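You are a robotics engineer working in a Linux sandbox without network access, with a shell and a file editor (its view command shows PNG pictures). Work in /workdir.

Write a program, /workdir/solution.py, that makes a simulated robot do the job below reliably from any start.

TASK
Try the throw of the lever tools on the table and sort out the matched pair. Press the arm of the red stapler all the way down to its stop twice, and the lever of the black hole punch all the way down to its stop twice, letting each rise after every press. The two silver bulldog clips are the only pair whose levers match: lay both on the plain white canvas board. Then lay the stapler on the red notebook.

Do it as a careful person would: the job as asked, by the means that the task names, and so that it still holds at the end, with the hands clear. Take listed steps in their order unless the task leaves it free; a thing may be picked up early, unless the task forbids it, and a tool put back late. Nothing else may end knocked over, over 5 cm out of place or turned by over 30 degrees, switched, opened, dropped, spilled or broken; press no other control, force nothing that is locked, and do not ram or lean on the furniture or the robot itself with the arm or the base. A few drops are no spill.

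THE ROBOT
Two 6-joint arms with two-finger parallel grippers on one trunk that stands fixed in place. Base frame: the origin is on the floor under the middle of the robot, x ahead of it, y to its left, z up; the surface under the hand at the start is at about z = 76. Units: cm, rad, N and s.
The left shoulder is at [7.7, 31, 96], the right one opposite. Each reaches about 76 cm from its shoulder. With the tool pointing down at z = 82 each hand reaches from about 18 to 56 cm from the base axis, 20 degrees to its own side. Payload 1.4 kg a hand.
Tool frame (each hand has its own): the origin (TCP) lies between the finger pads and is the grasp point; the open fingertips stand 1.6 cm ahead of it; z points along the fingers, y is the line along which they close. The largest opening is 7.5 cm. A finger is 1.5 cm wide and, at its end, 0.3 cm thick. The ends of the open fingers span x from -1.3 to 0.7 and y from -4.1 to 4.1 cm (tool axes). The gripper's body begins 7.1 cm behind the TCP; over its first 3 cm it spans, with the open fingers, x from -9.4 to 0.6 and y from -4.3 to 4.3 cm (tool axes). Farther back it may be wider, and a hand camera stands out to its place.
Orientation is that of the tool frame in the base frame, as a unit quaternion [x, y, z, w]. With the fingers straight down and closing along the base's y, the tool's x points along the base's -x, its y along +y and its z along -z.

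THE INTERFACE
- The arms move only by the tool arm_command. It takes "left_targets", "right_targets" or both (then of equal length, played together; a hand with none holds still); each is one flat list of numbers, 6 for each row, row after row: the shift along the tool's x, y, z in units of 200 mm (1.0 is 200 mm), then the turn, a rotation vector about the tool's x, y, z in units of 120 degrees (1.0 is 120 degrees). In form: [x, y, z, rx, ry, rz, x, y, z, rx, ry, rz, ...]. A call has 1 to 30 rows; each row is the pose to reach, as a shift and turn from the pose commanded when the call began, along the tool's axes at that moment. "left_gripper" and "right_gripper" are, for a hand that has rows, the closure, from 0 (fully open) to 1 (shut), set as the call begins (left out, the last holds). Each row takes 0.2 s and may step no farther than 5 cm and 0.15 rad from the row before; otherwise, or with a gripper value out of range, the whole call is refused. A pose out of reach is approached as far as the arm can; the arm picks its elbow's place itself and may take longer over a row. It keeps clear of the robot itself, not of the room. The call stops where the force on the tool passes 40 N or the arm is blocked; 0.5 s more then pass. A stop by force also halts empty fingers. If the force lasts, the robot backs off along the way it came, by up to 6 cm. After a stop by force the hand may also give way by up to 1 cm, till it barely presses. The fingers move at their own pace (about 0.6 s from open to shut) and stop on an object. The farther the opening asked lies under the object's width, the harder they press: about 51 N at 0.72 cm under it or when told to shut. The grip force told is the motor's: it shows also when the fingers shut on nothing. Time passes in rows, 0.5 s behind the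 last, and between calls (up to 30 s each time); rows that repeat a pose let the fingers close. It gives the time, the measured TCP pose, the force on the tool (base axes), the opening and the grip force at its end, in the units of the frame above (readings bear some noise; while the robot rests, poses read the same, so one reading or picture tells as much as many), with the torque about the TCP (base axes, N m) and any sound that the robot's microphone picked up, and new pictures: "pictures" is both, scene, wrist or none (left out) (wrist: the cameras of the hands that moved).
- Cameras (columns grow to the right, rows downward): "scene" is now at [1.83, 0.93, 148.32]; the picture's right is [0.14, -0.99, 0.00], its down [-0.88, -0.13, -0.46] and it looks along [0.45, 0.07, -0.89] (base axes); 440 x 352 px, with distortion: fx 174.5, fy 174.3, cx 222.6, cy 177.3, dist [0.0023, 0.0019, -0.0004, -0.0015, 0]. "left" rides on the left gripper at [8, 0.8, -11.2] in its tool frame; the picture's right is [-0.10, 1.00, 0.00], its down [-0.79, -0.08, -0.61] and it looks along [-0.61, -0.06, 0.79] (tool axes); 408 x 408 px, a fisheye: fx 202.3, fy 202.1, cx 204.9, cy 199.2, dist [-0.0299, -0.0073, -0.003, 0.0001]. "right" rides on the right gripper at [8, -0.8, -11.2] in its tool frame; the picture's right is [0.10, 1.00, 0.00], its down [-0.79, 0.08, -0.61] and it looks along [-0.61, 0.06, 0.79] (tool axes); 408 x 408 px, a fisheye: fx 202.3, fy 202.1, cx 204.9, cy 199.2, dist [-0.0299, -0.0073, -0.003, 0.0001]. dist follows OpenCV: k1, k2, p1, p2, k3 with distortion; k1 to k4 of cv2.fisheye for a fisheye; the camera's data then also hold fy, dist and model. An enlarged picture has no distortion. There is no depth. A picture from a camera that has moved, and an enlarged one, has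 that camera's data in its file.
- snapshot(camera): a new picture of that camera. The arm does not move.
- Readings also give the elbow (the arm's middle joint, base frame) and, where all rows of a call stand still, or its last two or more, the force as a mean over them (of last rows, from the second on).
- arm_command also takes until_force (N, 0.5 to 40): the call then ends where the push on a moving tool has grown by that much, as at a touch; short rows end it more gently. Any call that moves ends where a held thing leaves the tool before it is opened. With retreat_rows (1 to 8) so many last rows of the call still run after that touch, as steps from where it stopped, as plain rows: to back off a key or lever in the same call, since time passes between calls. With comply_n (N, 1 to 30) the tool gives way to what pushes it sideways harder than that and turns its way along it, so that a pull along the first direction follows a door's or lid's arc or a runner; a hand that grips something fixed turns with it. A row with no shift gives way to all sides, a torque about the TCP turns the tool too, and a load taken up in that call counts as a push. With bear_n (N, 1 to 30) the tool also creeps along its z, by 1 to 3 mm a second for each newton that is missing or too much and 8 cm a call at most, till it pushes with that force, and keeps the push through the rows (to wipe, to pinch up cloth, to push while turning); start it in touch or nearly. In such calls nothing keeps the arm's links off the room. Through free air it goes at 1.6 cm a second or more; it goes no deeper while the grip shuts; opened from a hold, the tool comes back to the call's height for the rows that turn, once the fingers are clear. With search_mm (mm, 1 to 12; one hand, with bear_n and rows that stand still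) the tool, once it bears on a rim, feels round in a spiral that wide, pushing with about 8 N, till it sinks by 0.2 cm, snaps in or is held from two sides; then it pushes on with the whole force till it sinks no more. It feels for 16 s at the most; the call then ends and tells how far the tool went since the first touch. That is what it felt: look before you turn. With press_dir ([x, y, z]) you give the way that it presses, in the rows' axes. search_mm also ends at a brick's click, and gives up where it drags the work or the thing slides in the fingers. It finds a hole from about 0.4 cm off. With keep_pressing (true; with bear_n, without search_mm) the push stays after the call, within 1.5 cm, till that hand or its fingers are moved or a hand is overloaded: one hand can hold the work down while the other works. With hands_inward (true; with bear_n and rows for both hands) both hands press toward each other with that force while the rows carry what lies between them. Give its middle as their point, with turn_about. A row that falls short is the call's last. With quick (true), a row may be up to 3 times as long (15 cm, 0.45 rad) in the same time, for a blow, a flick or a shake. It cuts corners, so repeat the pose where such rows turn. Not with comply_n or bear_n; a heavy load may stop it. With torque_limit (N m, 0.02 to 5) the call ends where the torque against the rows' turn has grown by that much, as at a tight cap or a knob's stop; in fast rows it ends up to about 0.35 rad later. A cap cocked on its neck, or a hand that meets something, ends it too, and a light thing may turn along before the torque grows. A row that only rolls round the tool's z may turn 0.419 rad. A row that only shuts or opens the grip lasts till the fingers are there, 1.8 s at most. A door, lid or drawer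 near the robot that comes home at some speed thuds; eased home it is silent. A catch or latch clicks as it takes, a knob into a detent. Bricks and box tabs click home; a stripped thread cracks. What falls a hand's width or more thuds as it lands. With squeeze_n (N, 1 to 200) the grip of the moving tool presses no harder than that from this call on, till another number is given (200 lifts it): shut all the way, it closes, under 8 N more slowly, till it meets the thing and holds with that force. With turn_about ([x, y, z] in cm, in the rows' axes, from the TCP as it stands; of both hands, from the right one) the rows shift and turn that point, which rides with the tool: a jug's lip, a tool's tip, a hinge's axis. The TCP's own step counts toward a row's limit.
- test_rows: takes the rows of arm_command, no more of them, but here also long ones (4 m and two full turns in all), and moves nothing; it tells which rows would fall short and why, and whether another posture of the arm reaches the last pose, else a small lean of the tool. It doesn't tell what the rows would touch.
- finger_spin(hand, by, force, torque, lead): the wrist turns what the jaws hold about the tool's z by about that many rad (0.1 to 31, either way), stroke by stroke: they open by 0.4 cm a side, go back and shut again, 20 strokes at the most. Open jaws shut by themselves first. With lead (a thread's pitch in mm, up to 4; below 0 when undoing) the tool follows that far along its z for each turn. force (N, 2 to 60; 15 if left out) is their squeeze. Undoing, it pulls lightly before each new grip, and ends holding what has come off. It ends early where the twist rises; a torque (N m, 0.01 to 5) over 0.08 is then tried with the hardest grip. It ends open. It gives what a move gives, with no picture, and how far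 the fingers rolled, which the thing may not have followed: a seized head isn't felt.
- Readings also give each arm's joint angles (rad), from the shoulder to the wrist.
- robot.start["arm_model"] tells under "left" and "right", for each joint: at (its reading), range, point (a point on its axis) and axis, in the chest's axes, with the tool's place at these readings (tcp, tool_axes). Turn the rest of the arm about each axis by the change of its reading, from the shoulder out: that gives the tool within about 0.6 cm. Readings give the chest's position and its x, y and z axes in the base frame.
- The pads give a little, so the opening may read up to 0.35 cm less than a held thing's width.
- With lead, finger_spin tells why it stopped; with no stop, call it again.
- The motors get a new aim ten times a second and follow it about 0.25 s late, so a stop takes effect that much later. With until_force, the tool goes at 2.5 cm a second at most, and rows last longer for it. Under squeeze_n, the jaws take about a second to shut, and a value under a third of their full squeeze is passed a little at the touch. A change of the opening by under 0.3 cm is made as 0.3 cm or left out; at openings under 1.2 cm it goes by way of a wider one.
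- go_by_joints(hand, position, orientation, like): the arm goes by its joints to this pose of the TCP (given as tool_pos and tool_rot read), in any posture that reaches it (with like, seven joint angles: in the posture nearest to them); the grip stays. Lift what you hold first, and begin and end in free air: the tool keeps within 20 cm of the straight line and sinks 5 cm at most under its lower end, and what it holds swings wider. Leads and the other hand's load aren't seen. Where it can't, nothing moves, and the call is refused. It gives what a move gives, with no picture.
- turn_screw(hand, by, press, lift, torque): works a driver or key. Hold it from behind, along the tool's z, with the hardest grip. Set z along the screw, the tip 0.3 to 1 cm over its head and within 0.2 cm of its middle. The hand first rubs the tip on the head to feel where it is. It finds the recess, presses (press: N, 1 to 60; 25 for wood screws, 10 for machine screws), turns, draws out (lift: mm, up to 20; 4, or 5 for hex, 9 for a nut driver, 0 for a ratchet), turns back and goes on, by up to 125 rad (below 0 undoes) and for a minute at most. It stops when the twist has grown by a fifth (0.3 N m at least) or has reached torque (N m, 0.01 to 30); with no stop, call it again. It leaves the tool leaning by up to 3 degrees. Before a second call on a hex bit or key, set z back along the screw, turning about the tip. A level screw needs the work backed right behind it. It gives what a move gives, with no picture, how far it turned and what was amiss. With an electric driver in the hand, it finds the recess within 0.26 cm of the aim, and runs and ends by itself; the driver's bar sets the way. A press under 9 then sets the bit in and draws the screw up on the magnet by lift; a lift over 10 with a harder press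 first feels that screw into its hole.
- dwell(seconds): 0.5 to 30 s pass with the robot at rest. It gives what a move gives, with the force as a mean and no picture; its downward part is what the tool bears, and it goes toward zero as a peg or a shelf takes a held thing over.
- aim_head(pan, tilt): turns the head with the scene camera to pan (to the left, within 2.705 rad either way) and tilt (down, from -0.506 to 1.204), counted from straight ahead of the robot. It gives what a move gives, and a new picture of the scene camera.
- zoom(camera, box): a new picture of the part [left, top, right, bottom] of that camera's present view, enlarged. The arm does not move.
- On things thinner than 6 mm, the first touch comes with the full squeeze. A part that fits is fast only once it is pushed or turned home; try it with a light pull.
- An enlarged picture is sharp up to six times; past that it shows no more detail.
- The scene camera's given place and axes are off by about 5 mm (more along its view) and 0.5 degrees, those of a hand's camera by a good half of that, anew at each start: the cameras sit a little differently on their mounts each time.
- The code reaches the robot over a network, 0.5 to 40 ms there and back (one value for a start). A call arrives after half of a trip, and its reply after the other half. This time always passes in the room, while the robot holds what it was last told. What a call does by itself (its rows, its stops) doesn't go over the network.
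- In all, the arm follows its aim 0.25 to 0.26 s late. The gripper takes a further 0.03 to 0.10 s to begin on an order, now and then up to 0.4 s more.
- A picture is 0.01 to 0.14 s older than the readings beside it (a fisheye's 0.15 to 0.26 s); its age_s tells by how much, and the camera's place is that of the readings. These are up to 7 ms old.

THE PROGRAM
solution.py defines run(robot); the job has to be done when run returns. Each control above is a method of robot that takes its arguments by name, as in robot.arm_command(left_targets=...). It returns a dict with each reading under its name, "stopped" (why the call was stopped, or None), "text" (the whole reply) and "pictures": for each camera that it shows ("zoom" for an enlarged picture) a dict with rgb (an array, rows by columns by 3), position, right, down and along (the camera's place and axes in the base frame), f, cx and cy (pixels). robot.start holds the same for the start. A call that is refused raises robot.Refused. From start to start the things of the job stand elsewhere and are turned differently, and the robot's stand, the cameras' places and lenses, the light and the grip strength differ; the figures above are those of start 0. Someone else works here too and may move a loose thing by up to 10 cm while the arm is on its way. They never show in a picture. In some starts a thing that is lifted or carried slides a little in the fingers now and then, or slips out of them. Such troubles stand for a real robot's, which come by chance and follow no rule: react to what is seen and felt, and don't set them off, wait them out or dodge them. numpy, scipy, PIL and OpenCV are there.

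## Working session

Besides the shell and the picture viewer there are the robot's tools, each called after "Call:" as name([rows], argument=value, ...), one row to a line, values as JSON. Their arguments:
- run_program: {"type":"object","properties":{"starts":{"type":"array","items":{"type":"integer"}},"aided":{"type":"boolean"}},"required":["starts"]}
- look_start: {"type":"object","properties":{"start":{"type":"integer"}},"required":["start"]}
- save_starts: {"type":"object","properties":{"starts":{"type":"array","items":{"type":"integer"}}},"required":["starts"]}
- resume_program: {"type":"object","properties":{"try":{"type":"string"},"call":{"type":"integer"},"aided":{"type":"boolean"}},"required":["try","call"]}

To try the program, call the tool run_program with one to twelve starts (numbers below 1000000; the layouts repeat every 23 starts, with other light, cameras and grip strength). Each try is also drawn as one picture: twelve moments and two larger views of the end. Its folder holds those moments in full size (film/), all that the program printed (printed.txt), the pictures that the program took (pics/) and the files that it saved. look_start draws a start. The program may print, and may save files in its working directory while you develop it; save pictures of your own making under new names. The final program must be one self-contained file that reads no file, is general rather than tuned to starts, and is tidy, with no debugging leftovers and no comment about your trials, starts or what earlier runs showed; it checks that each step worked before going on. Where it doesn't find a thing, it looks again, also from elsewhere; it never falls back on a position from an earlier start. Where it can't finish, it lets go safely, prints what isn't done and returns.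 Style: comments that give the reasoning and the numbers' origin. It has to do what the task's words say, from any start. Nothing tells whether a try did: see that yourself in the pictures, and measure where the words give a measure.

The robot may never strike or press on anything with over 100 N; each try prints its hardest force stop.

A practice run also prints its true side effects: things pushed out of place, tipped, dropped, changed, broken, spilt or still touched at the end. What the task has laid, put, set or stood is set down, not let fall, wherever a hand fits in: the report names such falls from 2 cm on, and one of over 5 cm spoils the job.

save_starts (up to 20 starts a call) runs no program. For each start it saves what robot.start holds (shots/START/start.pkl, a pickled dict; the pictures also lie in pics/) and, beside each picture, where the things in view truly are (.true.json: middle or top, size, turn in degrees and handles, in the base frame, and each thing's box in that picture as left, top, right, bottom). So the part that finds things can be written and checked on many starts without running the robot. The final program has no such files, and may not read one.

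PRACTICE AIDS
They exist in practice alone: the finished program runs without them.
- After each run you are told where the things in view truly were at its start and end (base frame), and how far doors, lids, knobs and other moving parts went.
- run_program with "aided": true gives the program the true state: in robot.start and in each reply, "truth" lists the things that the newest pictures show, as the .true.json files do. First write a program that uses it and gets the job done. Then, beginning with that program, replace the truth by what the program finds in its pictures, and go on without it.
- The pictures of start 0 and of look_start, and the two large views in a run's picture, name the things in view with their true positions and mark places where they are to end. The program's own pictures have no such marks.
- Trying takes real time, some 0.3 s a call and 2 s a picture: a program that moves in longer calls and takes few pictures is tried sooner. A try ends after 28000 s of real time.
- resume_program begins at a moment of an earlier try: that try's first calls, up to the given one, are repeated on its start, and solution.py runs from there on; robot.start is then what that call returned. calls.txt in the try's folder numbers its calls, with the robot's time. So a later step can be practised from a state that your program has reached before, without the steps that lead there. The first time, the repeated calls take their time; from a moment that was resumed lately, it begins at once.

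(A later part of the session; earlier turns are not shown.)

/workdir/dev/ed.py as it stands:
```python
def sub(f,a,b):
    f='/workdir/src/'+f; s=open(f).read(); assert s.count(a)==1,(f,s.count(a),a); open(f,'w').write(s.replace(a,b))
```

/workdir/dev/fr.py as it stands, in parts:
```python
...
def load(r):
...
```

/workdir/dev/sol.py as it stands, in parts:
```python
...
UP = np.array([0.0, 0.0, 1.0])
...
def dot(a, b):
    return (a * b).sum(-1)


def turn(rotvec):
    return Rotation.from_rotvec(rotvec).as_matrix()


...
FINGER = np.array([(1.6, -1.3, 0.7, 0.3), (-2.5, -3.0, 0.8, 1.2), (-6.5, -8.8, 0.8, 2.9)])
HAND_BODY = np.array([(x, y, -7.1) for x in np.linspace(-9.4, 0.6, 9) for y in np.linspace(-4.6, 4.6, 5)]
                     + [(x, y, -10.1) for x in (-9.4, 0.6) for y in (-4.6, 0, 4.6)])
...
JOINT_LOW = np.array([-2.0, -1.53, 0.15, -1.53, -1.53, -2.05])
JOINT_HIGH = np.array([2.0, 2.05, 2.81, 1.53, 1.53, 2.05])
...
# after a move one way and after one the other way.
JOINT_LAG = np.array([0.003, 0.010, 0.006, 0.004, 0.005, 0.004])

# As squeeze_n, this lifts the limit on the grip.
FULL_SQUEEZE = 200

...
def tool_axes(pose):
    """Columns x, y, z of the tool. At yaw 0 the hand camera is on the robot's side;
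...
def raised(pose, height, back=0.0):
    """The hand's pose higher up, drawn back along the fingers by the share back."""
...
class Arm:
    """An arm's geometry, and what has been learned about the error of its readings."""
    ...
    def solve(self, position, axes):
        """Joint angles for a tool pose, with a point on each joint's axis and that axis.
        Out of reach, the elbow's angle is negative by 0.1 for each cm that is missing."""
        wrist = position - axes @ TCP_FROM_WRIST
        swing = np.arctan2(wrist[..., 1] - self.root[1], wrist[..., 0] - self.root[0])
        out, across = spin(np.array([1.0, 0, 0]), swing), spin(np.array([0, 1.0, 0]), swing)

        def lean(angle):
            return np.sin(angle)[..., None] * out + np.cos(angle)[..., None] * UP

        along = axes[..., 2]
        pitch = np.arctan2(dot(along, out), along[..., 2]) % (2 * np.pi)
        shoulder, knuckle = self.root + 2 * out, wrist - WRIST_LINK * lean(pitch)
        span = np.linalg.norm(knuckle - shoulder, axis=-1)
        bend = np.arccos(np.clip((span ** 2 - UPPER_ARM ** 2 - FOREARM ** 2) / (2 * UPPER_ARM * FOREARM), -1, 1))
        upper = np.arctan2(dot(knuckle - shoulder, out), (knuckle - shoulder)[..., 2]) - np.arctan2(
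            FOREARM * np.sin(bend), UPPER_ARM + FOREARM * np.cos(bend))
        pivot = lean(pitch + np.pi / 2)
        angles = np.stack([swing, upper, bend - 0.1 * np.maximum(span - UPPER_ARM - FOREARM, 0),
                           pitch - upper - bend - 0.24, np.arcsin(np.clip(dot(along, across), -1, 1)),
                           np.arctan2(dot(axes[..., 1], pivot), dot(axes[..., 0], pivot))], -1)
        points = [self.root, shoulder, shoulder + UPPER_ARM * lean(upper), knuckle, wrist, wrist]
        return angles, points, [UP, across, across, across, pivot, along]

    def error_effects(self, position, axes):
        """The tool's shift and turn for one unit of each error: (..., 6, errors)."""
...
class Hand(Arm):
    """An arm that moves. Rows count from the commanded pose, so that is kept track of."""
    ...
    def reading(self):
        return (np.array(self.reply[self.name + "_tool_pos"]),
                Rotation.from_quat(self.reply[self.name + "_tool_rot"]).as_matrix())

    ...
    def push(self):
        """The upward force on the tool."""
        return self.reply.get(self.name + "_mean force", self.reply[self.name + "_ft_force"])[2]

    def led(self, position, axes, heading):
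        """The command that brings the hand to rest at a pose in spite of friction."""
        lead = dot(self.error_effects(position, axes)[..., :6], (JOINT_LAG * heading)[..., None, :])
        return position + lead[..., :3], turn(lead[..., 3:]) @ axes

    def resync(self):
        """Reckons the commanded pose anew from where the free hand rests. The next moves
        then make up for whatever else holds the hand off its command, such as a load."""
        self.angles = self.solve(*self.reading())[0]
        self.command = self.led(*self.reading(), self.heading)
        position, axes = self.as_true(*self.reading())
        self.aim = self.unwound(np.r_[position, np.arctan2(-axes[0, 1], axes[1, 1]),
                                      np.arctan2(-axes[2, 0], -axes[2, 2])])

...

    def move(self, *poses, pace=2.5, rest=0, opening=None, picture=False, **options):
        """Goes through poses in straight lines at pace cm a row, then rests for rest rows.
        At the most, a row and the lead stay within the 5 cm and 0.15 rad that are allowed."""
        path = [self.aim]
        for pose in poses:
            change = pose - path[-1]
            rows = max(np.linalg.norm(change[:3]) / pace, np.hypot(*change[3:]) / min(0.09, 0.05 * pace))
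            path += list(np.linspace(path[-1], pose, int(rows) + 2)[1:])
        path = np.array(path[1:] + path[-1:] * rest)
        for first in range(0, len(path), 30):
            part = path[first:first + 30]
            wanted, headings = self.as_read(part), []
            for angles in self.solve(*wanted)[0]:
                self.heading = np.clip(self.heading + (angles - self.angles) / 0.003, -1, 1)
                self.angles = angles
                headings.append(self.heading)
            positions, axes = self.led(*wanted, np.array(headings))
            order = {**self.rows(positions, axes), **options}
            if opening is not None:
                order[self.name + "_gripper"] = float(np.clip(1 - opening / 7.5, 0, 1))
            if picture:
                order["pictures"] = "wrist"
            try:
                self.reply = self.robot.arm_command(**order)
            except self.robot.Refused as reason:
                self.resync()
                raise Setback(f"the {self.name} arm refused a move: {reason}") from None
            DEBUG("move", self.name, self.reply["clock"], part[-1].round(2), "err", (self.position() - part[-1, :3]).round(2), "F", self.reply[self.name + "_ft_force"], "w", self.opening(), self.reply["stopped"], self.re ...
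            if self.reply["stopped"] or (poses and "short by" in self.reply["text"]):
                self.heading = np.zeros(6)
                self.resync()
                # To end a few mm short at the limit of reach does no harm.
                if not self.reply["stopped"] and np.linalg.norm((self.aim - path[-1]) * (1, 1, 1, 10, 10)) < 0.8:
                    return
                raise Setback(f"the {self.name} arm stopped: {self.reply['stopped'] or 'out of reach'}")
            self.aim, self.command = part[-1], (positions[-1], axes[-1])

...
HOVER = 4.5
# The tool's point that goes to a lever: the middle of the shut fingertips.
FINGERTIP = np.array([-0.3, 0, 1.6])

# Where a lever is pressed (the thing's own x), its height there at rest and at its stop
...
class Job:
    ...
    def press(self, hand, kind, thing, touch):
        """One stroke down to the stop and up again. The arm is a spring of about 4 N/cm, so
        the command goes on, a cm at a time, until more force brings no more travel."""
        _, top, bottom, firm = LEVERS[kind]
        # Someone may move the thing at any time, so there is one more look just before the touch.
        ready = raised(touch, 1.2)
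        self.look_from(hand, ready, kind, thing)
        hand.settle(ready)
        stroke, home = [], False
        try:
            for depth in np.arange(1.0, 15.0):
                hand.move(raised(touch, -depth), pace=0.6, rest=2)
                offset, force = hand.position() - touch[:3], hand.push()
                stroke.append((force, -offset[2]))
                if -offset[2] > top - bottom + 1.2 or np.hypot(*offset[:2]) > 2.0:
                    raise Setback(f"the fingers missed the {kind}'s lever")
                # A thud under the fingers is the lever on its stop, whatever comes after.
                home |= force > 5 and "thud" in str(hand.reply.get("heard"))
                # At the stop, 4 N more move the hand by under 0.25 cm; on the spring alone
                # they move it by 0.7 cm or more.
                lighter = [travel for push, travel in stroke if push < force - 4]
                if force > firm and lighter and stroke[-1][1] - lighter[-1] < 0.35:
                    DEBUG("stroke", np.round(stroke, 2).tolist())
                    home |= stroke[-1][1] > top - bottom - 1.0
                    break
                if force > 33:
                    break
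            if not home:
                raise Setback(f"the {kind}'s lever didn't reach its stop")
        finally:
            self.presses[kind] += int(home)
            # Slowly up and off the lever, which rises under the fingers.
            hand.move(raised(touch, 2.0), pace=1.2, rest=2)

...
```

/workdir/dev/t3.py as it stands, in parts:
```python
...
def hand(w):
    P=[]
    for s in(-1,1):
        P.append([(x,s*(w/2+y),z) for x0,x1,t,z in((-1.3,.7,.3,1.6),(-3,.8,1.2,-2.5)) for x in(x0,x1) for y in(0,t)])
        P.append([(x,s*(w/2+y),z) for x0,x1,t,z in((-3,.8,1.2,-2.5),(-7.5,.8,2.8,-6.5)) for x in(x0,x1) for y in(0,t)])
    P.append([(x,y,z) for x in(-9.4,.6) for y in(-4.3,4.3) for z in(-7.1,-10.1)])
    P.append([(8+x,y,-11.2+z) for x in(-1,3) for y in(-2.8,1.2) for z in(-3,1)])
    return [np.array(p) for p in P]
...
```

```bash
cd /workdir && grep -n -E "^(2[4-9]|[3-9][0-9]|1[0-9][0-9]|20[0-9]) " runs/033_start327/log.txt | grep -E "move|press plan|stroke|SETBACK" | cut -d: -f2- | sed -e 's/\[\]$//' | cut -c1-170 | head -150; cat dev/dbg.py
```

```text
24 move left 61.8 [37.71 12.09 84.45 -1.88  0.  ] err [0.07 0.26 0.04] F [-0.3, 0.0, 1.4] w 0.0 None  
25 move left 64.3 [37.71 12.09 84.45 -1.88  0.  ] err [-0.07  0.06 -0.1 ] F [-1.9, 0.3, 1.3] w 0.0 None  
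26 move left 66.0 [37.71 12.09 82.25 -1.88  0.  ] err [ 0.27 -0.13  0.43] F [-0.8, -0.5, 4.3] w 0.0 None  
27 move left 67.3 [37.71 12.09 81.25 -1.88  0.  ] err [ 0.34 -0.2   0.69] F [0.0, 0.1, 4.9] w 0.0 None  
28 move left 68.7 [37.71 12.09 80.25 -1.88  0.  ] err [ 0.41 -0.21  1.49] F [0.1, -0.4, 9.9] w 0.0 None thud 
29 move left 70.0 [37.71 12.09 79.25 -1.88  0.  ] err [ 0.38 -0.19  2.37] F [-2.4, 1.4, 14.3] w 0.0 None  
29 stroke [[4.67, 0.57], [5.64, 1.31], [10.4, 1.51], [14.89, 1.63]]
30 move left 72.2 [37.71 12.09 85.25 -1.88  0.  ] err [ 0.    0.11 -0.26] F [0.5, -0.7, -1.2] w 0.0 None  
31 move left 73.1 [37.71 12.09 88.5  -1.88  0.  ] err [ 0.08  0.08 -0.25] F [-0.5, -0.3, -1.6] w 0.0 None  
32 move left 79.0 [24.   43.   97.    0.4   0.15] err [-0.15 -0.01 -0.34] F [-2.0, -2.8, -2.2] w 7.45 None  
38 move right 83.8 [ 23.79 -43.12  96.94  -0.42   0.15] err [ 0.12 -0.05  0.06] F [0.3, 0.2, -0.5] w 0.0 None  
39 press plan right 4.974188368183839 0.52
40 move right 87.9 [ 59.22 -18.59  89.84  -0.56   0.52] err [-0.03  0.59  0.83] F [-6.3, -2.7, -0.8] w 0.0 None  
41 move right 89.1 [ 59.32 -18.65  89.34  -0.56   0.52] err [-0.14  0.54  0.27] F [1.5, 0.8, 1.3] w 0.0 None  
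42 move right 92.0 [ 60.43 -19.47  86.04  -0.54   0.52] err [0.15 0.01 0.46] F [6.1, 2.6, 2.1] w 0.0 None  
43 move right 94.2 [ 60.43 -19.47  86.04  -0.54   0.52] err [-0.02  0.02  0.05] F [0.9, 0.7, 1.4] w 0.0 None  
44 move right 95.9 [ 60.43 -19.47  83.84  -0.54   0.52] err [0.25 0.   0.7 ] F [1.7, 1.5, 3.2] w 0.0 None  
45 move right 97.2 [ 60.43 -19.47  82.84  -0.54   0.52] err [ 0.38 -0.03  1.26] F [2.3, 1.9, 5.5] w 0.0 None  
46 move right 98.6 [ 60.43 -19.47  81.84  -0.54   0.52] err [ 0.45 -0.06  1.92] F [2.1, 1.3, 7.7] w 0.0 None  
47 move right 99.9 [ 60.43 -19.47  80.84  -0.54   0.52] err [ 0.41 -0.17  2.56] F [1.4, 2.4, 9.4] w 0.0 None  
48 move right 101.2 [ 60.43 -19.47  79.84  -0.54   0.52] err [ 0.36 -0.22  3.21] F [-1.2, 1.2, 10.3] w 0.0 None  
49 move right 102.6 [ 60.43 -19.47  78.84  -0.54   0.52] err [ 0.36 -0.23  3.85] F [-1.1, 1.5, 14.1] w 0.0 None  
50 move right 103.9 [ 60.43 -19.47  77.84  -0.54   0.52] err [ 0.34 -0.27  4.64] F [0.4, 2.3, 14.9] w 0.0 None thud 
51 move right 105.2 [ 60.43 -19.47  76.84  -0.54   0.52] err [ 0.35 -0.24  5.58] F [-2.8, 2.0, 18.2] w 0.0 None  
52 move right 106.6 [ 60.43 -19.47  75.84  -0.54   0.52] err [ 0.84 -0.21  6.51] F [-5.7, 0.3, 19.4] w 0.0 None  
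53 move right 107.7 [ 60.43 -19.47  74.84  -0.54   0.52] err [1.7  0.18 9.42] F [-1.5, 0.9, 4.0] w 0.0 stopped in row 3 (right hand): the force on the tool passed its lim
54 move right 109.2 [ 60.43 -19.47  86.84  -0.54   0.52] err [-0.43 -0.63 -1.9 ] F [-5.4, -1.2, -0.4] w 0.0 None  
54 SETBACK the right arm stopped: stopped in row 3 (right hand): the force on the tool passed its limit at 40 N (the readings are from after the stop); the commanded pose
55 move right 110.0 [ 60.1  -19.27  88.5   -0.54   0.52] err [-0.47 -0.65 -2.24] F [-9.0, -3.5, -2.8] w 0.0 None  
56 move right 114.4 [ 24.   -43.    97.    -0.4    0.15] err [-0.42 -0.28 -0.79] F [2.0, -0.9, -1.4] w 7.49 None  
62 move right 119.1 [ 23.58 -43.28  96.21  -0.41   0.11] err [ 0.02 -0.01  0.09] F [-1.2, 1.6, -1.5] w 0.0 None  
63 press plan right 5.497787143782138 0.52
64 move right 123.2 [ 59.16 -19.78  89.84   0.02   0.52] err [-0.1   0.59  0.73] F [-0.5, -0.4, 0.7] w 0.0 None  
65 move right 124.4 [ 59.27 -19.78  89.34   0.02   0.52] err [0.11 0.65 0.8 ] F [0.6, 0.5, 2.8] w 0.0 None  
66 move right 127.2 [ 60.5  -19.78  86.04  -0.02   0.52] err [ 0.05 -0.07  0.09] F [-6.7, -1.4, -0.8] w 0.0 None  
67 move right 130.2 [ 60.5  -19.78  83.84  -0.02   0.52] err [ 0.11 -0.03  0.56] F [-2.8, 0.1, 2.7] w 0.0 None  
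68 move right 131.5 [ 60.5  -19.78  82.84  -0.02   0.52] err [0.63 0.09 1.46] F [2.1, 0.4, 5.4] w 0.0 None  
69 move right 132.8 [ 60.5  -19.78  81.84  -0.02   0.52] err [0.9  0.09 2.1 ] F [-1.1, 0.4, 6.9] w 0.0 None  
70 move right 134.2 [ 60.5  -19.78  80.84  -0.02   0.52] err [1.34 0.2  2.95] F [-0.8, 0.6, 8.6] w 0.0 None  
71 move right 135.5 [ 60.5  -19.78  79.84  -0.02   0.52] err [1.75 0.31 3.71] F [-0.3, 0.5, 9.9] w 0.0 None  
72 move right 136.9 [ 60.5  -19.78  78.84  -0.02   0.52] err [2.08 0.33 4.49] F [-2.6, 0.3, 12.1] w 0.0 None  
73 move right 139.2 [ 60.5  -19.78  86.84  -0.02   0.52] err [-0.26 -0.06 -0.85] F [0.3, 0.9, -1.6] w 0.0 None  
73 SETBACK the fingers missed the hole punch's lever
74 move right 139.9 [ 60.12 -19.77  88.5   -0.02   0.52] err [-0.14 -0.04 -0.68] F [1.6, 0.6, -1.9] w 0.0 None  
75 move right 144.3 [ 24.   -43.    97.    -0.4    0.15] err [-0.53  0.2   0.12] F [1.8, -0.1, -0.3] w 7.49 None  
81 move right 148.8 [ 23.47 -42.8   97.12  -0.42   0.14] err [0.03 0.1  0.02] F [-1.2, 2.1, -1.1] w 0.0 None  
82 press plan right 6.021385919380436 0.52
83 move right 153.0 [ 59.9  -20.58  89.84   0.52   0.52] err [0.08 0.24 0.65] F [-12.5, -1.7, -2.4] w 0.0 None  
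84 move right 154.1 [ 60.   -20.52  89.34   0.52   0.52] err [0.18 0.21 0.72] F [0.5, -1.2, 1.7] w 0.0 None  
85 move right 156.9 [ 60.96 -20.08  86.04   0.52   0.52] err [-0.24  0.02 -0.3 ] F [-4.5, -0.4, 0.0] w 0.0 None  
86 move right 159.1 [ 60.96 -20.08  86.04   0.52   0.52] err [ 0.    0.15 -0.31] F [-2.7, -0.6, -1.1] w 0.0 None  
87 move right 160.0 [ 60.96 -20.08  86.04   0.52   0.52] err [-0.13  0.21 -0.22] F [0.7, -0.1, -1.8] w 0.0 None  
88 move right 160.9 [ 60.96 -20.08  86.04   0.52   0.52] err [0.1  0.01 0.24] F [2.9, 0.5, -1.2] w 0.0 None  
89 move right 162.7 [ 60.96 -20.08  83.84   0.52   0.52] err [0.38 0.   0.84] F [-2.0, -0.1, 1.1] w 0.0 None  
90 move right 164.0 [ 60.96 -20.08  82.84   0.52   0.52] err [0.8  0.05 1.61] F [3.0, 0.9, 3.7] w 0.0 None  
91 move right 165.4 [ 60.96 -20.08  81.84   0.52   0.52] err [1.16 0.1  2.3 ] F [3.7, 0.7, 5.0] w 0.0 None  
92 move right 166.7 [ 60.96 -20.08  80.84   0.52   0.52] err [1.52 0.17 3.02] F [2.0, 0.5, 6.9] w 0.0 None  
93 move right 168.1 [ 60.96 -20.08  79.84   0.52   0.52] err [1.92 0.25 3.88] F [0.0, 0.0, 7.2] w 0.0 None  
94 move right 169.4 [ 60.96 -20.08  78.84   0.52   0.52] err [2.22 0.32 4.72] F [-3.0, -0.4, 8.6] w 0.0 None  
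95 move right 171.7 [ 60.96 -20.08  86.84   0.52   0.52] err [ 0.23 -0.04  0.3 ] F [0.7, 0.7, -2.2] w 0.0 None  
95 SETBACK the fingers missed the hole punch's lever
96 move right 172.5 [ 60.63 -20.27  88.5    0.52   0.52] err [ 0.23 -0.03  0.35] F [-1.0, 0.5, -2.5] w 0.0 None  
97 move right 176.8 [ 24.   -43.    97.    -0.4    0.15] err [-0.07  0.16  0.16] F [1.3, -0.1, 0.2] w 7.45 None  
103 move right 181.4 [ 23.93 -42.84  97.16  -0.41   0.17] err [-0.09 -0.08 -0.02] F [1.3, 0.4, 1.0] w 0.0 None  
104 press plan right 4.71238898038469 0.65
105 move right 185.5 [ 60.04 -17.56  89.8   -0.75   0.65] err [-0.3   0.53  0.32] F [-12.4, -5.4, -1.5] w 0.0 None  
106 move right 186.7 [ 60.15 -17.66  89.3   -0.75   0.65] err [-0.2   0.51  0.3 ] F [-2.9, -0.2, 0.6] w 0.0 None  
107 move right 189.4 [ 61.31 -18.69  86.    -0.79   0.65] err [-0.2  -0.12 -0.19] F [-4.7, -1.0, 0.1] w 0.0 None  
108 move right 191.4 [ 61.31 -18.69  86.    -0.79   0.65] err [0.21 0.07 0.08] F [9.0, 3.8, 0.3] w 0.0 None  
109 move right 192.4 [ 61.31 -18.69  86.    -0.79   0.65] err [-0.26 -0.21 -0.57] F [-6.6, -2.1, -2.1] w 0.0 None  
110 move right 193.3 [ 61.31 -18.69  86.    -0.79   0.65] err [0.22 0.   0.55] F [-3.6, -1.6, -0.5] w 0.0 None  
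111 move right 195.1 [ 61.31 -18.69  83.8   -0.79   0.65] err [ 0.46 -0.08  0.76] F [4.6, 2.9, 0.9] w 0.0 None  
112 move right 196.4 [ 61.31 -18.69  82.8   -0.79   0.65] err [ 0.78 -0.03  1.47] F [-2.5, -0.7, 3.4] w 0.0 None  
113 move right 197.7 [ 61.31 -18.69  81.8   -0.79   0.65] err [ 1.02 -0.01  2.29] F [1.1, 0.4, 5.4] w 0.0 None  
114 move right 199.1 [ 61.31 -18.69  80.8   -0.79   0.65] err [1.38 0.02 3.01] F [1.8, 1.7, 6.3] w 0.0 None  
115 move right 200.4 [ 61.31 -18.69  79.8   -0.79   0.65] err [ 1.53 -0.    3.76] F [-4.5, -0.7, 7.9] w 0.0 None  
116 move right 201.8 [ 61.31 -18.69  78.8   -0.79   0.65] err [1.95 0.05 4.63] F [-5.6, 0.1, 8.9] w 0.0 None  
117 move right 203.1 [ 61.31 -18.69  77.8   -0.79   0.65] err [2.38 0.06 5.41] F [-3.5, 0.6, 10.5] w 0.0 None  
118 move right 205.6 [ 61.31 -18.69  86.8   -0.79   0.65] err [ 0.24 -0.16  0.45] F [-2.9, -1.1, -0.5] w 0.0 None  
118 SETBACK the fingers missed the hole punch's lever
119 move right 206.4 [ 60.95 -18.32  88.5   -0.79   0.65] err [ 0.16 -0.19  0.27] F [-8.1, -4.0, -2.1] w 0.0 None  
120 move right 210.9 [ 24.   -43.    97.    -0.4    0.15] err [-0.2   0.2  -0.16] F [0.3, 0.9, -2.4] w 7.49 None  
126 move right 215.6 [ 23.8  -42.8   96.84  -0.42   0.17] err [-0.02  0.01  0.17] F [-0.4, 1.3, -1.1] w 0.0 None  
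127 press plan right 5.497787143782138 0.65
128 move right 219.8 [ 59.45 -19.51  89.8    0.03   0.65] err [-0.33  0.75  0.29] F [-11.1, -2.9, -2.3] w 0.0 None  
129 move right 220.9 [ 59.6  -19.5   89.3    0.03   0.65] err [-0.04  0.8   0.71] F [0.6, 0.9, 1.8] w 0.0 None  
130 move right 223.7 [ 60.87 -19.75  86.     0.02   0.65] err [-0.2  -0.24 -0.17] F [-7.3, -1.1, -0.2] w 0.0 None  
131 move right 225.9 [ 60.87 -19.75  86.     0.02   0.65] err [-0.04  0.01 -0.15] F [-4.8, -1.4, -1.0] w 0.0 None  
132 move right 227.6 [ 60.87 -19.75  83.8    0.02   0.65] err [0.6  0.03 0.92] F [0.2, 0.0, 2.5] w 0.0 None  
133 move right 228.9 [ 60.87 -19.75  82.8    0.02   0.65] err [1.32 0.21 1.68] F [0.1, 0.4, 3.4] w 0.0 None  
134 move right 230.3 [ 60.87 -19.75  81.8    0.02   0.65] err [1.93 0.32 2.37] F [0.6, 0.1, 4.6] w 0.0 None  
135 move right 231.6 [ 60.87 -19.75  80.8    0.02   0.65] err [2.52 0.45 3.12] F [-1.1, 0.2, 6.2] w 0.0 None  
136 move right 233.8 [ 60.87 -19.75  86.8    0.02   0.65] err [-0.12 -0.   -0.57] F [-2.3, 0.5, -2.5] w 0.0 None  
136 SETBACK the fingers missed the hole punch's lever
137 move right 234.5 [ 60.35 -19.76  88.5    0.02   0.65] err [ 0.02  0.07 -0.47] F [6.7, 0.0, -1.0] w 0.0 None  
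138 move right 238.8 [ 24.   -43.    97.    -0.4    0.15] err [-0.02 -0.09  0.02] F [1.4, 0.4, -1.3] w 7.49 None  
144 move right 243.5 [ 23.98 -43.09  97.02  -0.41   0.15] err [-0.07  0.03 -0.  ] F [-1.6, 1.9, -3.2] w 0.0 None  
145 press plan right 6.021385919380436 0.65
146 move right 247.6 [ 59.86 -20.86  89.8    0.56   0.65] err [-0.11  0.41  0.28] F [-11.4, -1.2, -2.2] w 0.0 None  
147 move right 248.8 [ 59.99 -20.78  89.3    0.56   0.65] err [-0.23  0.42  0.16] F [-2.5, -1.3, 1.0] w 0.0 None  
148 move right 251.4 [ 61.07 -20.26  86.     0.58   0.65] err [0.12 0.14 0.13] F [-7.7, -2.3, -0.7] w 0.0 None  
149 move right 253.5 [ 61.07 -20.26  86.     0.58   0.65] err [ 0.03 -0.03 -0.2 ] F [2.0, 1.4, 0.6] w 0.0 None  
150 move right 254.4 [ 61.07 -20.26  86.     0.58   0.65] err [-0.12 -0.04 -0.16] F [-5.8, 0.1, -0.7] w 0.0 None  
151 move right 255.4 [ 61.07 -20.26  86.     0.58   0.65] err [ 0.   -0.02  0.15] F [-5.6, 0.1, -0.3] w 0.0 None  
152 move right 257.1 [ 61.07 -20.26  83.8    0.58   0.65] err [ 0.23 -0.01  0.88] F [-0.2, -1.1, 4.3] w 0.0 None  
153 move right 258.4 [ 61.07 -20.26  82.8    0.58   0.65] err [0.95 0.05 1.74] F [0.5, 0.7, 3.8] w 0.0 None  
154 move right 259.8 [ 61.07 -20.26  81.8    0.58   0.65] err [1.63 0.25 2.49] F [1.1, 1.4, 4.2] w 0.0 None  
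155 move right 261.1 [ 61.07 -20.26  80.8    0.58   0.65] err [2.25 0.38 3.21] F [-0.3, 0.6, 5.3] w 0.0 None  
156 move right 263.3 [ 61.07 -20.26  86.8    0.58   0.65] err [0.05 0.21 0.12] F [5.4, 1.3, -0.9] w 0.0 None  
156 SETBACK the fingers missed the hole punch's lever
157 move right 264.0 [ 60.64 -20.54  88.5    0.58   0.65] err [-0.03  0.2  -0.02] F [-0.4, -0.4, -2.3] w 0.0 None  
158 move right 268.3 [ 24.   -43.    97.    -0.4    0.15] err [ 0.3  -0.27  0.05] F [-0.5, 1.3, -2.1] w 7.49 None  
164 move right 273.1 [ 24.3  -43.27  97.05  -0.39   0.15] err [0.06 0.01 0.06] F [-0.9, -0.7, -1.3] w 0.0 None  
165 press plan right 5.497787143782138 0.52
166 move right 277.3 [ 59.98 -19.49  89.84   0.03   0.52] err [-0.15  0.14 -0.05] F [-13.2, -2.7, -1.9] w 0.0 None  
167 move right 278.4 [ 60.09 -19.49  89.34   0.03   0.52] err [-0.09  0.18 -0.03] F [1.7, 0.4, 1.2] w 0.0 None  
168 move right 281.3 [ 61.21 -19.34  86.04  -0.02   0.52] err [-0.01 -0.07  0.19] F [-6.1, -0.3, 0.4] w 0.0 None  
169 move right 283.6 [ 61.21 -19.34  86.04  -0.02   0.52] err [ 0.02  0.01 -0.22] F [-7.8, -2.4, 0.0] w 0.0 None  
170 move right 284.5 [ 61.21 -19.34  86.04  -0.02   0.52] err [ 0.03 -0.03 -0.35] F [5.7, 0.5, 0.6] w 0.0 None  
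171 move right 285.4 [ 61.21 -19.34  86.04  -0.02   0.52] err [-0.03  0.   -0.05] F [7.7, 0.8, 0.1] w 0.0 None  
172 move right 287.2 [ 61.21 -19.34  83.84  -0.02   0.52] err [0.29 0.04 0.88] F [-0.4, 0.3, 2.3] w 0.0 None  
173 move right 288.5 [ 61.21 -19.34  82.84  -0.02   0.52] err [0.6  0.05 1.65] F [1.9, 0.6, 4.7] w 0.0 None  
174 move right 289.9 [ 61.21 -19.34  81.84  -0.02   0.52] err [1.   0.11 2.43] F [0.5, 0.3, 5.7] w 0.0 None  
175 move right 291.2 [ 61.21 -19.34  80.84  -0.02   0.52] err [1.35 0.13 3.14] F [-0.5, 0.2, 6.8] w 0.0 None  
176 move right 292.5 [ 61.21 -19.34  79.84  -0.02   0.52] err [1.82 0.16 3.9 ] F [-1.4, 0.5, 8.5] w 0.0 None  
177 move right 293.9 [ 61.21 -19.34  78.84  -0.02   0.52] err [2.14 0.22 4.61] F [-0.8, 0.4, 10.6] w 0.0 None  
178 move right 296.2 [ 61.21 -19.34  86.84  -0.02   0.52] err [-0.11  0.06 -0.15] F [-0.6, -0.3, -1.7] w 0.0 None  
178 SETBACK the fingers missed the hole punch's lever
179 move right 296.9 [ 60.83 -19.33  88.5   -0.02   0.52] err [-0.05  0.    0.  ] F [9.4, 1.6, -0.7] w 0.0 None  
180 move right 301.3 [ 24.   -43.    97.    -0.4    0.15] err [-0.49  0.18  0.31] F [0.5, 0.7, -0.1] w 7.49 None  
186 move right 306.2 [ 23.51 -42.82  97.31  -0.42   0.15] err [ 0.05  0.08 -0.03] F [-2.1, 1.9, -1.3] w 0.0 None  
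187 press plan right 6.021385919380436 0.52
188 move right 310.4 [ 60.59 -20.57  89.84   0.56   0.52] err [-0.16  0.48  0.45] F [-16.2, -2.9, -3.4] w 0.0 None  
189 move right 311.6 [ 60.69 -20.51  89.34   0.56   0.52] err [0.01 0.48 0.55] F [-0.6, -0.5, 1.6] w 0.0 None  
190 move right 314.5 [ 61.41 -20.24  86.04   0.58   0.52] err [-0.07  0.08  0.05] F [-4.1, -0.2, 1.0] w 0.0 None  
191 move right 316.9 [ 61.41 -20.24  86.04   0.58   0.52] err [-0.    0.02 -0.14] F [3.0, 0.9, -0.2] w 0.0 None  
192 move right 318.6 [ 61.41 -20.24  83.84   0.58   0.52] err [-0.14  0.01  0.6 ] F [2.8, 0.4, 3.7] w 0.0 None  
193 move right 319.9 [ 61.41 -20.24  82.84   0.58   0.52] err [-0.31 -0.05  1.  ] F [2.3, 0.0, 6.4] w 0.0 None  
194 move right 321.3 [ 61.41 -20.24  81.84   0.58   0.52] err [-0.4  -0.11  1.52] F [2.0, 0.5, 7.5] w 0.0 None  
195 move right 322.6 [ 61.41 -20.24  80.84   0.58   0.52] err [-0.51 -0.14  2.05] F [0.4, -1.0, 9.5] w 0.0 None  
196 move right 323.9 [ 61.41 -20.24  79.84   0.58   0.52] err [-0.59 -0.2   2.53] F [-1.2, -1.2, 12.0] w 0.0 None thud 
197 move right 325.3 [ 61.41 -20.24  78.84   0.58   0.52] err [-0.56 -0.2   3.4 ] F [0.4, -2.3, 13.9] w 0.0 None  
198 move right 326.6 [ 61.41 -20.24  77.84   0.58   0.52] err [-0.55 -0.21  4.32] F [-1.0, -1.7, 16.4] w 0.0 None  
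199 move right 328.0 [ 61.41 -20.24  76.84   0.58   0.52] err [-0.52 -0.2   5.28] F [-3.5, -1.3, 19.7] w 0.0 None  
200 move right 329.3 [ 61.41 -20.24  75.84   0.58   0.52] err [-0.51 -0.19  6.23] F [-7.0, -2.5, 22.4] w 0.0 None  
201 move right 330.7 [ 61.41 -20.24  74.84   0.58   0.52] err [-0.49 -0.2   7.16] F [-10.8, -3.3, 25.0] w 0.0 None  
201 stroke [[5.18, 0.4], [6.97, 1.0], [8.48, 1.48], [10.3, 1.95], [11.82, 2.47], [14.74, 2.6], [18.01, 2.68], [20.52, 2.72], [22.81, 2.77], [24.89, 2.84]]
202 move right 333.8 [ 61.41 -20.24  86.84   0.58   0.52] err [0.14 0.21 0.51] F [-3.6, -0.8, -1.1] w 0.0 None  
203 move right 334.5 [ 61.09 -20.45  88.5    0.58   0.52] err [-0.16  0.18 -0.67] F [-2.3, -0.4, -2.4] w 0.0 None  
204 move right 338.9 [ 24.   -43.    97.    -0.4    0.15] err [ 0.22 -0.43 -0.28] F [2.0, 0.5, 0.2] w 7.49 None  


# ---- development harness
import pickle as _pk, time as _tm, traceback as _tb
_LOG = []
def DEBUG(*a):
    with open('log.txt', 'a') as f: print(len(_LOG), *a, file=f)
def DEBUG_VIEW(V, items):
    im = (np.clip(V.colours * [180, 140, 100], 0, 255) * (.55 + .45 * V.seen[..., None])).astype(np.uint8)[..., ::-1].copy()
    for i, (k, p, b) in enumerate(items):
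        cv2.drawContours(im, cv2.findContours(cover(V, k, p, b).astype(np.uint8), 0, 2)[0], -1, (255, 0, 0) if len(items) == 2 and i == 0 else (0, 255, 0), 1)
    if len(items) == 2: _pk.dump((dict(V.cam, rgb=None), V.colours.astype(np.float16), V.seen, items), open('w%03d.pkl' % len(_LOG), 'wb'))
    cv2.imwrite('v%03d.jpg' % len(_LOG), im)
class _Rec:
    def __init__(s, r): s._r = r; s.start = r.start; s.Refused = r.Refused
    def __getattr__(s, n):
        def f(**k):
            o = getattr(s._r, n)(**k); _LOG.append((n, k, o)); return o
        return f
_run = run
def run(robot):
    np.set_printoptions(suppress=True, linewidth=250)
    try: _run(_Rec(robot))
    finally: _pk.dump((robot.start, _LOG), open('log.pkl', 'wb'))
```

```bash
cd /workdir && cat > dev/k.py <<'EOF'
# joint stiffness from the strokes in debug logs
import pickle,sys,glob
def DEBUG(*a): pass
def DEBUG_VIEW(*a): pass
exec(open('/workdir/dev/sol.py').read())
np.set_printoptions(suppress=True,linewidth=200,precision=3)
for d in [x for a in sys.argv[1:] for x in sorted(glob.glob('/workdir/runs/'+a))]:
    st,L=pickle.load(open(d+'/log.pkl','rb'))
    X=[[] for _ in range(6)]
    for name in('left','right'):
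        arm=Arm(name,st); cmd=None
        for n,k,o in L:
            if n!='arm_command' or name+'_targets' not in k: continue
            p=np.array(o[name+'_tool_pos']);R=Rotation.from_quat(o[name+'_tool_rot']).as_matrix()
            row=np.array(k[name+'_targets'][-6:])
            F=np.r_[o.get(name+'_mean force',o[name+'_ft_force']),o[name+'_ft_torque']]
            if cmd is None or o['stopped'] or F[2]<2.5 or o[name+'_grip_width']>.3:
                cmd=(p,R); q0=None; continue
            cmd=(cmd[0]+cmd[1]@row[:3]*20,cmd[1]@turn(row[3:]*np.radians(120)))
            J=arm.error_effects(p,R)[:,:6].copy(); J[:3]/=100
            tau=J.T@F; dq=arm.solve(p,R)[0]-arm.solve(*cmd)[0]
            if q0 is None: q0=(tau,dq); continue
            for j in range(6): X[j].append((tau[j]-q0[0][j],dq[j]-q0[1][j]))
    out=[]
    for j in range(6):
        x=np.array(X[j]); c=(x[:,0]@x[:,1])/(x[:,0]@x[:,0]); out.append(f'{1/c:.1f}({np.std(x[:,1]-c*x[:,0])/np.sqrt((x[:,1]**2).mean()):.2f})')
    print(d.split('/')[-1],len(X[0]),*out)
EOF
ls -d runs/*/log.pkl | tail -40 | cut -d/ -f2 | tr '\n' ' '; echo; export OMP_NUM_THREADS=1; python dev/k.py '033_*' '031_*' '030_*'
```

```text
015_start41 015_start57 018_start26 018_start57 019_start103 019_start60 019_start61 019_start62 019_start63 019_start64 019_start65 019_start66 019_start67 019_start80 020_start103 020_start65 021_start103 021_start126 021_start149 022_start103 022_start126 022_start172 023_start55 023_start60 023_start83 027_start2 027_start207 027_start208 027_start220 027_start223 027_start55 028_start208 028_start223 030_start301 030_start304 031_start11 031_start14 031_start215 031_start31 033_start327 
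033_start327 48 185.4(0.58) 82.5(0.16) 119.9(0.47) 27.6(0.81) -15.0(0.46) -24.7(0.79)
031_start11 16 87.5(0.48) 79.8(0.10) 75.3(0.34) 13.3(0.42) -62.8(0.91) -17.1(0.74)
031_start14 16 178.5(0.74) 79.1(0.08) 75.9(0.35) 11.4(0.29) -25.5(0.68) -22.1(0.58)
031_start215 16 155.4(0.52) 71.4(0.15) 74.1(0.38) 15.2(0.33) -125.4(0.97) -27.0(0.48)
031_start31 14 117.7(0.34) 80.7(0.07) 89.5(0.29) 7.9(0.36) -35.7(0.87) -17.3(0.70)
030_start301 20 85.6(0.31) 87.4(0.19) 86.9(0.30) 11.3(0.49) -39.9(0.52) -24.1(0.78)
030_start304 26 111.2(0.56) 75.1(0.09) 79.3(0.55) 16.3(0.42) -18.0(0.21) -21.7(0.39)
```

```bash
cd /workdir && cat > dev/k2.py <<'EOF'
import pickle,sys,glob
def DEBUG(*a): pass
def DEBUG_VIEW(*a): pass
exec(open('/workdir/dev/sol.py').read())
np.set_printoptions(suppress=True,linewidth=200,precision=3)
st,L=pickle.load(open('/workdir/runs/033_start327/log.pkl','rb'))
arm=Arm('right',st)
pose=np.array([60.4,-19.5,86,-.54,.52]); p,R=pose[:3],tool_axes(pose)
J=arm.error_effects(p,R)[:,:6]
q=arm.solve(p,R)[0]
for j in range(6):
    e=J[:,j]*1e-4
    print(j,(arm.solve(p+e[:3],turn(e[3:])@R)[0]-q)/1e-4)
for n,k,o in L[42:54]:
    p=np.array(o['right_tool_pos']);R=Rotation.from_quat(o['right_tool_rot']).as_matrix()
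    print(arm.solve(p,R)[0],o['right_joint angles'],o['right_ft_torque'])
K=np.array([8000,8000,8000,1000,1000,1000.])
for pose in ([60.4,-19.5,84.8,-.54,.52],[60.5,-19.8,84.8,0,.52],[61,-20,84.8,.55,.65],[37.7,-12,83,1.88,0],[45,-20,84,0,0],[30,-20,84,0,0]):
    pose=np.array(pose);p,R=pose[:3],tool_axes(pose)
    J=arm.error_effects(p,R)[:,:6]; Jt=J[:3]+np.cross(J[3:].T,R@FINGERTIP).T
    C=Jt/K@Jt.T; print(pose,'C up',C[:,2],'N/cm',1/C[2,2],'stuck',np.linalg.inv(C)[:,2], 'turn',(J/K@Jt.T)[3:,2])
EOF
export OMP_NUM_THREADS=1; python dev/k2.py
```

```text
0 [ 1.  0. -0.  0.  0.  0.]
1 [ 0.  1. -0.  0.  0.  0.]
2 [-0.  0.  1.  0.  0.  0.]
3 [0. 0. 0. 1. 0. 0.]
4 [-0.  0. -0. -0. -1.  0.]
5 [ 0. -0.  0. -0. -0. -1.]
[ 0.258  1.018  0.556  0.929 -0.406 -0.715] [0.26, 1.014, 0.0, 0.803, 0.923, 1.979, 0.716] [0.08, 0.02, -0.02]
[ 0.257  1.025  0.607  0.861 -0.407 -0.71 ] [0.258, 1.023, 0.0, 0.853, 0.855, 1.979, 0.71] [0.06, 0.08, -0.04]
[ 0.257  1.02   0.637  0.825 -0.41  -0.707] [0.258, 1.021, 0.0, 0.874, 0.827, 1.981, 0.709] [0.06, 0.13, 0.0]
[ 0.257  1.021  0.649  0.809 -0.414 -0.706] [0.258, 1.019, 0.0, 0.894, 0.805, 1.984, 0.705] [0.06, 0.14, -0.01]
[ 0.257  1.016  0.675  0.784 -0.417 -0.7  ] [0.258, 1.016, 0.0, 0.915, 0.785, 1.988, 0.702] [0.09, 0.15, 0.0]
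[ 0.257  1.018  0.686  0.773 -0.42  -0.7  ] [0.258, 1.018, 0.0, 0.927, 0.773, 1.991, 0.7] [0.09, 0.16, 0.0]
[ 0.258  1.019  0.698  0.759 -0.423 -0.698] [0.258, 1.016, 0.0, 0.944, 0.754, 1.995, 0.698] [0.09, 0.16, 0.0]
[ 0.258  1.018  0.71   0.746 -0.425 -0.693] [0.258, 1.016, 0.0, 0.953, 0.744, 1.997, 0.693] [0.13, 0.24, 0.01]
[ 0.261  1.016  0.718  0.736 -0.433 -0.69 ] [0.262, 1.016, 0.0, 0.956, 0.738, 2.004, 0.689] [0.11, 0.2, -0.05]
[ 0.261  1.018  0.722  0.707 -0.439 -0.683] [0.262, 1.018, 0.0, 0.962, 0.709, 2.009, 0.684] [0.13, 0.23, 0.04]
[ 0.27   0.998  0.701  0.702 -0.458 -0.68 ] [0.271, 0.998, 0.0, 0.941, 0.703, 2.028, 0.681] [-0.06, 0.03, 0.01]
[ 0.247  1.044  0.543  0.951 -0.401 -0.704] [0.248, 1.04, 0.0, 0.792, 0.944, 1.972, 0.703] [-0.05, -0.03, 0.0]
[ 60.4  -19.5   84.8   -0.54   0.52] C up [0.354 0.022 0.549] N/cm 1.8231266941447606 stuck [-1.363  0.021  2.701] turn [ 0.001 -0.018 -0.001]
[ 60.5  -19.8   84.8    0.     0.52] C up [0.419 0.068 0.595] N/cm 1.6801766592149596 stuck [-1.723 -0.232  2.92 ] turn [ 0.003 -0.02  -0.   ]
[ 61.   -20.    84.8    0.55   0.65] C up [0.464 0.109 0.669] N/cm 1.4945052730518358 stuck [-2.143 -0.663  3.088] turn [ 0.005 -0.022  0.001]
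[ 37.7  -12.    83.     1.88   0.  ] C up [0.145 0.017 0.219] N/cm 4.561470135909789 stuck [-1.083  0.166  5.264] turn [ 0.    -0.007 -0.   ]
[ 45 -20  84   0   0] C up [0.04  0.026 0.254] N/cm 3.9403713090367707 stuck [-0.186 -0.168  3.987] turn [ 0.002 -0.003  0.   ]
[ 30 -20  84   0   0] C up [0.017 0.032 0.128] N/cm 7.786318567109799 stuck [-0.075 -0.509  7.924] turn [ 0.002 -0.001  0.   ]
```

```bash
cd /workdir/dev && cp -r ../src ../src_bak_v2 && cat ed.py && cat > /tmp/e1.py <<'EOF'
import sys; sys.path.insert(0,'/workdir/dev')
from ed import sub
sub('4_arm.py','''JOINT_LAG = np.array([0.003, 0.010, 0.006, 0.004, 0.005, 0.004])
''','''JOINT_LAG = np.array([0.003, 0.010, 0.006, 0.004, 0.005, 0.004])
# In N m/rad: a joint's torque under load, over how far it then stands from its command.
JOINT_STIFFNESS = np.array([80, 80, 80, 10, 10, 10])
''')
sub('4_arm.py','[UP, across, across, across, pivot, along]','[UP, across, across, across, -pivot, -along]')
sub('4_arm.py','''    def led(self, position, axes, heading):
        """The command that brings the hand to rest at a pose in spite of friction."""
        lead = dot(self.error_effects(position, axes)[..., :6], (JOINT_LAG * heading)[..., None, :])
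        return position + lead[..., :3], turn(lead[..., 3:]) @ axes
''','''    def led(self, position, axes, heading, bearing=0.0):
        """The command that brings the hand to rest at a pose in spite of friction, and makes the
        fingertips bear down from bearing cm lower. Each joint is led on by as much as it will
        yield; a command straight below would let the soft wrist fold and the fingertips skid."""
        angles, points, directions = self.solve(position, axes)
        tips = position + axes @ FINGERTIP
        levers = np.stack([np.cross(d, tips - p)[..., 2] for p, d in zip(points, directions)], -1)
        yields = levers / JOINT_STIFFNESS
        lead = np.clip(JOINT_LAG * heading - yields * (bearing / dot(yields, levers))[..., None],
                       np.minimum(JOINT_LOW - angles, 0), np.maximum(JOINT_HIGH - angles, 0))
        for joint in reversed(range(6)):
            twist = turn(lead[..., joint, None] * directions[joint])
            position, axes = points[joint] + dot(twist, (position - points[joint])[..., None, :]), twist @ axes
        return position, axes
''')
sub('4_arm.py','''        self.command = self.led(*self.reading(), self.heading)
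''','''        self.command, self.bearing = self.led(*self.reading(), self.heading), 0.0
''')
sub('4_arm.py','''    def move(self, *poses, pace=2.5, rest=0, opening=None, picture=False, **options):''',
'''    def move(self, *poses, pace=2.5, rest=0, bearing=0.0, opening=None, picture=False, **options):''')
sub('4_arm.py','''        path = [self.aim]
        for pose in poses:
            change = pose - path[-1]
            rows = max(np.linalg.norm(change[:3]) / pace, np.hypot(*change[3:]) / min(0.09, 0.05 * pace))
            path += list(np.linspace(path[-1], pose, int(rows) + 2)[1:])
''','''        path = [np.r_[self.aim, self.bearing]]
        for pose in poses:
            change = np.r_[pose, bearing] - path[-1]
            rows = max(np.linalg.norm(change[[0, 1, 2, 5]]) / pace, np.hypot(*change[3:5]) / min(0.09, 0.05 * pace))
            path += list(np.linspace(path[-1], path[-1] + change, int(rows) + 2)[1:])
''')
sub('4_arm.py','self.led(*wanted, np.array(headings))','self.led(*wanted, np.array(headings), part[:, 5])')
sub('4_arm.py','(self.aim - path[-1]) * (1, 1, 1, 10, 10)','(self.aim - path[-1, :5]) * (1, 1, 1, 10, 10)')
sub('4_arm.py','self.aim, self.command = part[-1], (positions[-1], axes[-1])','self.aim, self.bearing, self.command = part[-1, :5], part[-1, 5], (positions[-1], axes[-1])')
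sub('5_plan.py','''# The tool's point that goes to a lever: the middle of the shut fingertips.
FINGERTIP = np.array([-0.3, 0, 1.6])
''','')
sub('1_head.py','''HAND_BODY = ''','''# The middle of the shut fingertips, which goes to a lever.
FINGERTIP = np.array([-0.3, 0, 1.6])
HAND_BODY = ''')
sub('6_job.py','''        stroke, home = [], False
        try:
            for depth in np.arange(1.0, 15.0):
                hand.move(raised(touch, -depth), pace=0.6, rest=2)
                offset, force = hand.position() - touch[:3], hand.push()
                stroke.append((force, -offset[2]))
                if -offset[2] > top - bottom + 1.2 or np.hypot(*offset[:2]) > 2.0:
''','''        stroke, home, travel = [], False, 0.0
        try:
            for depth in np.arange(1.0, 20.0):
                # The lever takes up about half of each further cm, the arm the rest.
                hand.move(raised(touch, -travel - 0.5), bearing=max(depth - travel - 0.5, 0), pace=0.6, rest=2)
                offset, force = hand.position() - touch[:3], hand.push()
                travel = -offset[2]
                stroke.append((force, travel))
                if travel > top - bottom + 1.2 or np.hypot(*offset[:2]) > 2.0:
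''')
sub('6_job.py','''                lighter = [travel for push, travel in stroke if push < force - 4]
                if force > firm and lighter and stroke[-1][1] - lighter[-1] < 0.35:
                    DEBUG("stroke", np.round(stroke, 2).tolist())
                    home |= stroke[-1][1] > top - bottom - 1.0
''','''                lighter = [before for push, before in stroke if push < force - 4]
                if force > firm and lighter and travel - lighter[-1] < 0.35:
                    DEBUG("stroke", np.round(stroke, 2).tolist())
                    home |= travel > top - bottom - 1.0
''')
sub('6_job.py','hand.move(raised(touch, 2.0), pace=1.2, rest=2)','hand.move(raised(touch, 1.0), pace=1.2, rest=2)')
EOF
python /tmp/e1.py && cd .. && sh dev/build.sh && export OMP_NUM_THREADS=1 && cat > dev/k3.py <<'EOF'
import pickle,sys,glob
def DEBUG(*a): pass
def DEBUG_VIEW(*a): pass
exec(open('/workdir/dev/sol.py').read())
np.set_printoptions(suppress=True,linewidth=200,precision=3)
st,L=pickle.load(open('/workdir/runs/033_start327/log.pkl','rb'))
class R: start=st
h=Hand('right',R)
for pose in ([60.4,-19.5,84.8,-.54,.52],[45,-20,84,0,0]):
    pose=np.array([pose]*3,float)
    p,A=h.led(pose[:,:3],tool_axes(pose),np.zeros((3,6)),np.array([0,4,12.]))
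    print(p,h.solve(p,A)[0],A[:,:,2],sep='\n')
EOF
python dev/k3.py
```

```text
def sub(f,a,b):
    f='/workdir/src/'+f; s=open(f).read(); assert s.count(a)==1,(f,s.count(a),a); open(f,'w').write(s.replace(a,b))
[[ 60.4   -19.5    84.8  ]
 [ 57.825 -19.699  81.096]
 [ 51.925 -20.282  74.862]]
[[ 0.247  1.004  0.641  0.872 -0.36  -0.716]
 [ 0.247  1.054  0.67   0.921 -0.333 -0.716]
 [ 0.247  1.152  0.728  1.017 -0.281 -0.716]]
[[ 0.426 -0.255 -0.868]
 [ 0.313 -0.258 -0.914]
 [ 0.072 -0.268 -0.961]]
[[ 45.    -20.     84.   ]
 [ 44.246 -20.423  80.048]
 [ 41.551 -21.542  72.481]]
[[ 0.226  0.767  1.084  1.051  0.    -0.226]
 [ 0.226  0.843  1.123  0.987 -0.015 -0.226]
 [ 0.226  0.995  1.203  0.86  -0.044 -0.226]]
[[ 0.     0.    -1.   ]
 [-0.048 -0.026 -0.999]
 [-0.142 -0.078 -0.987]]
```

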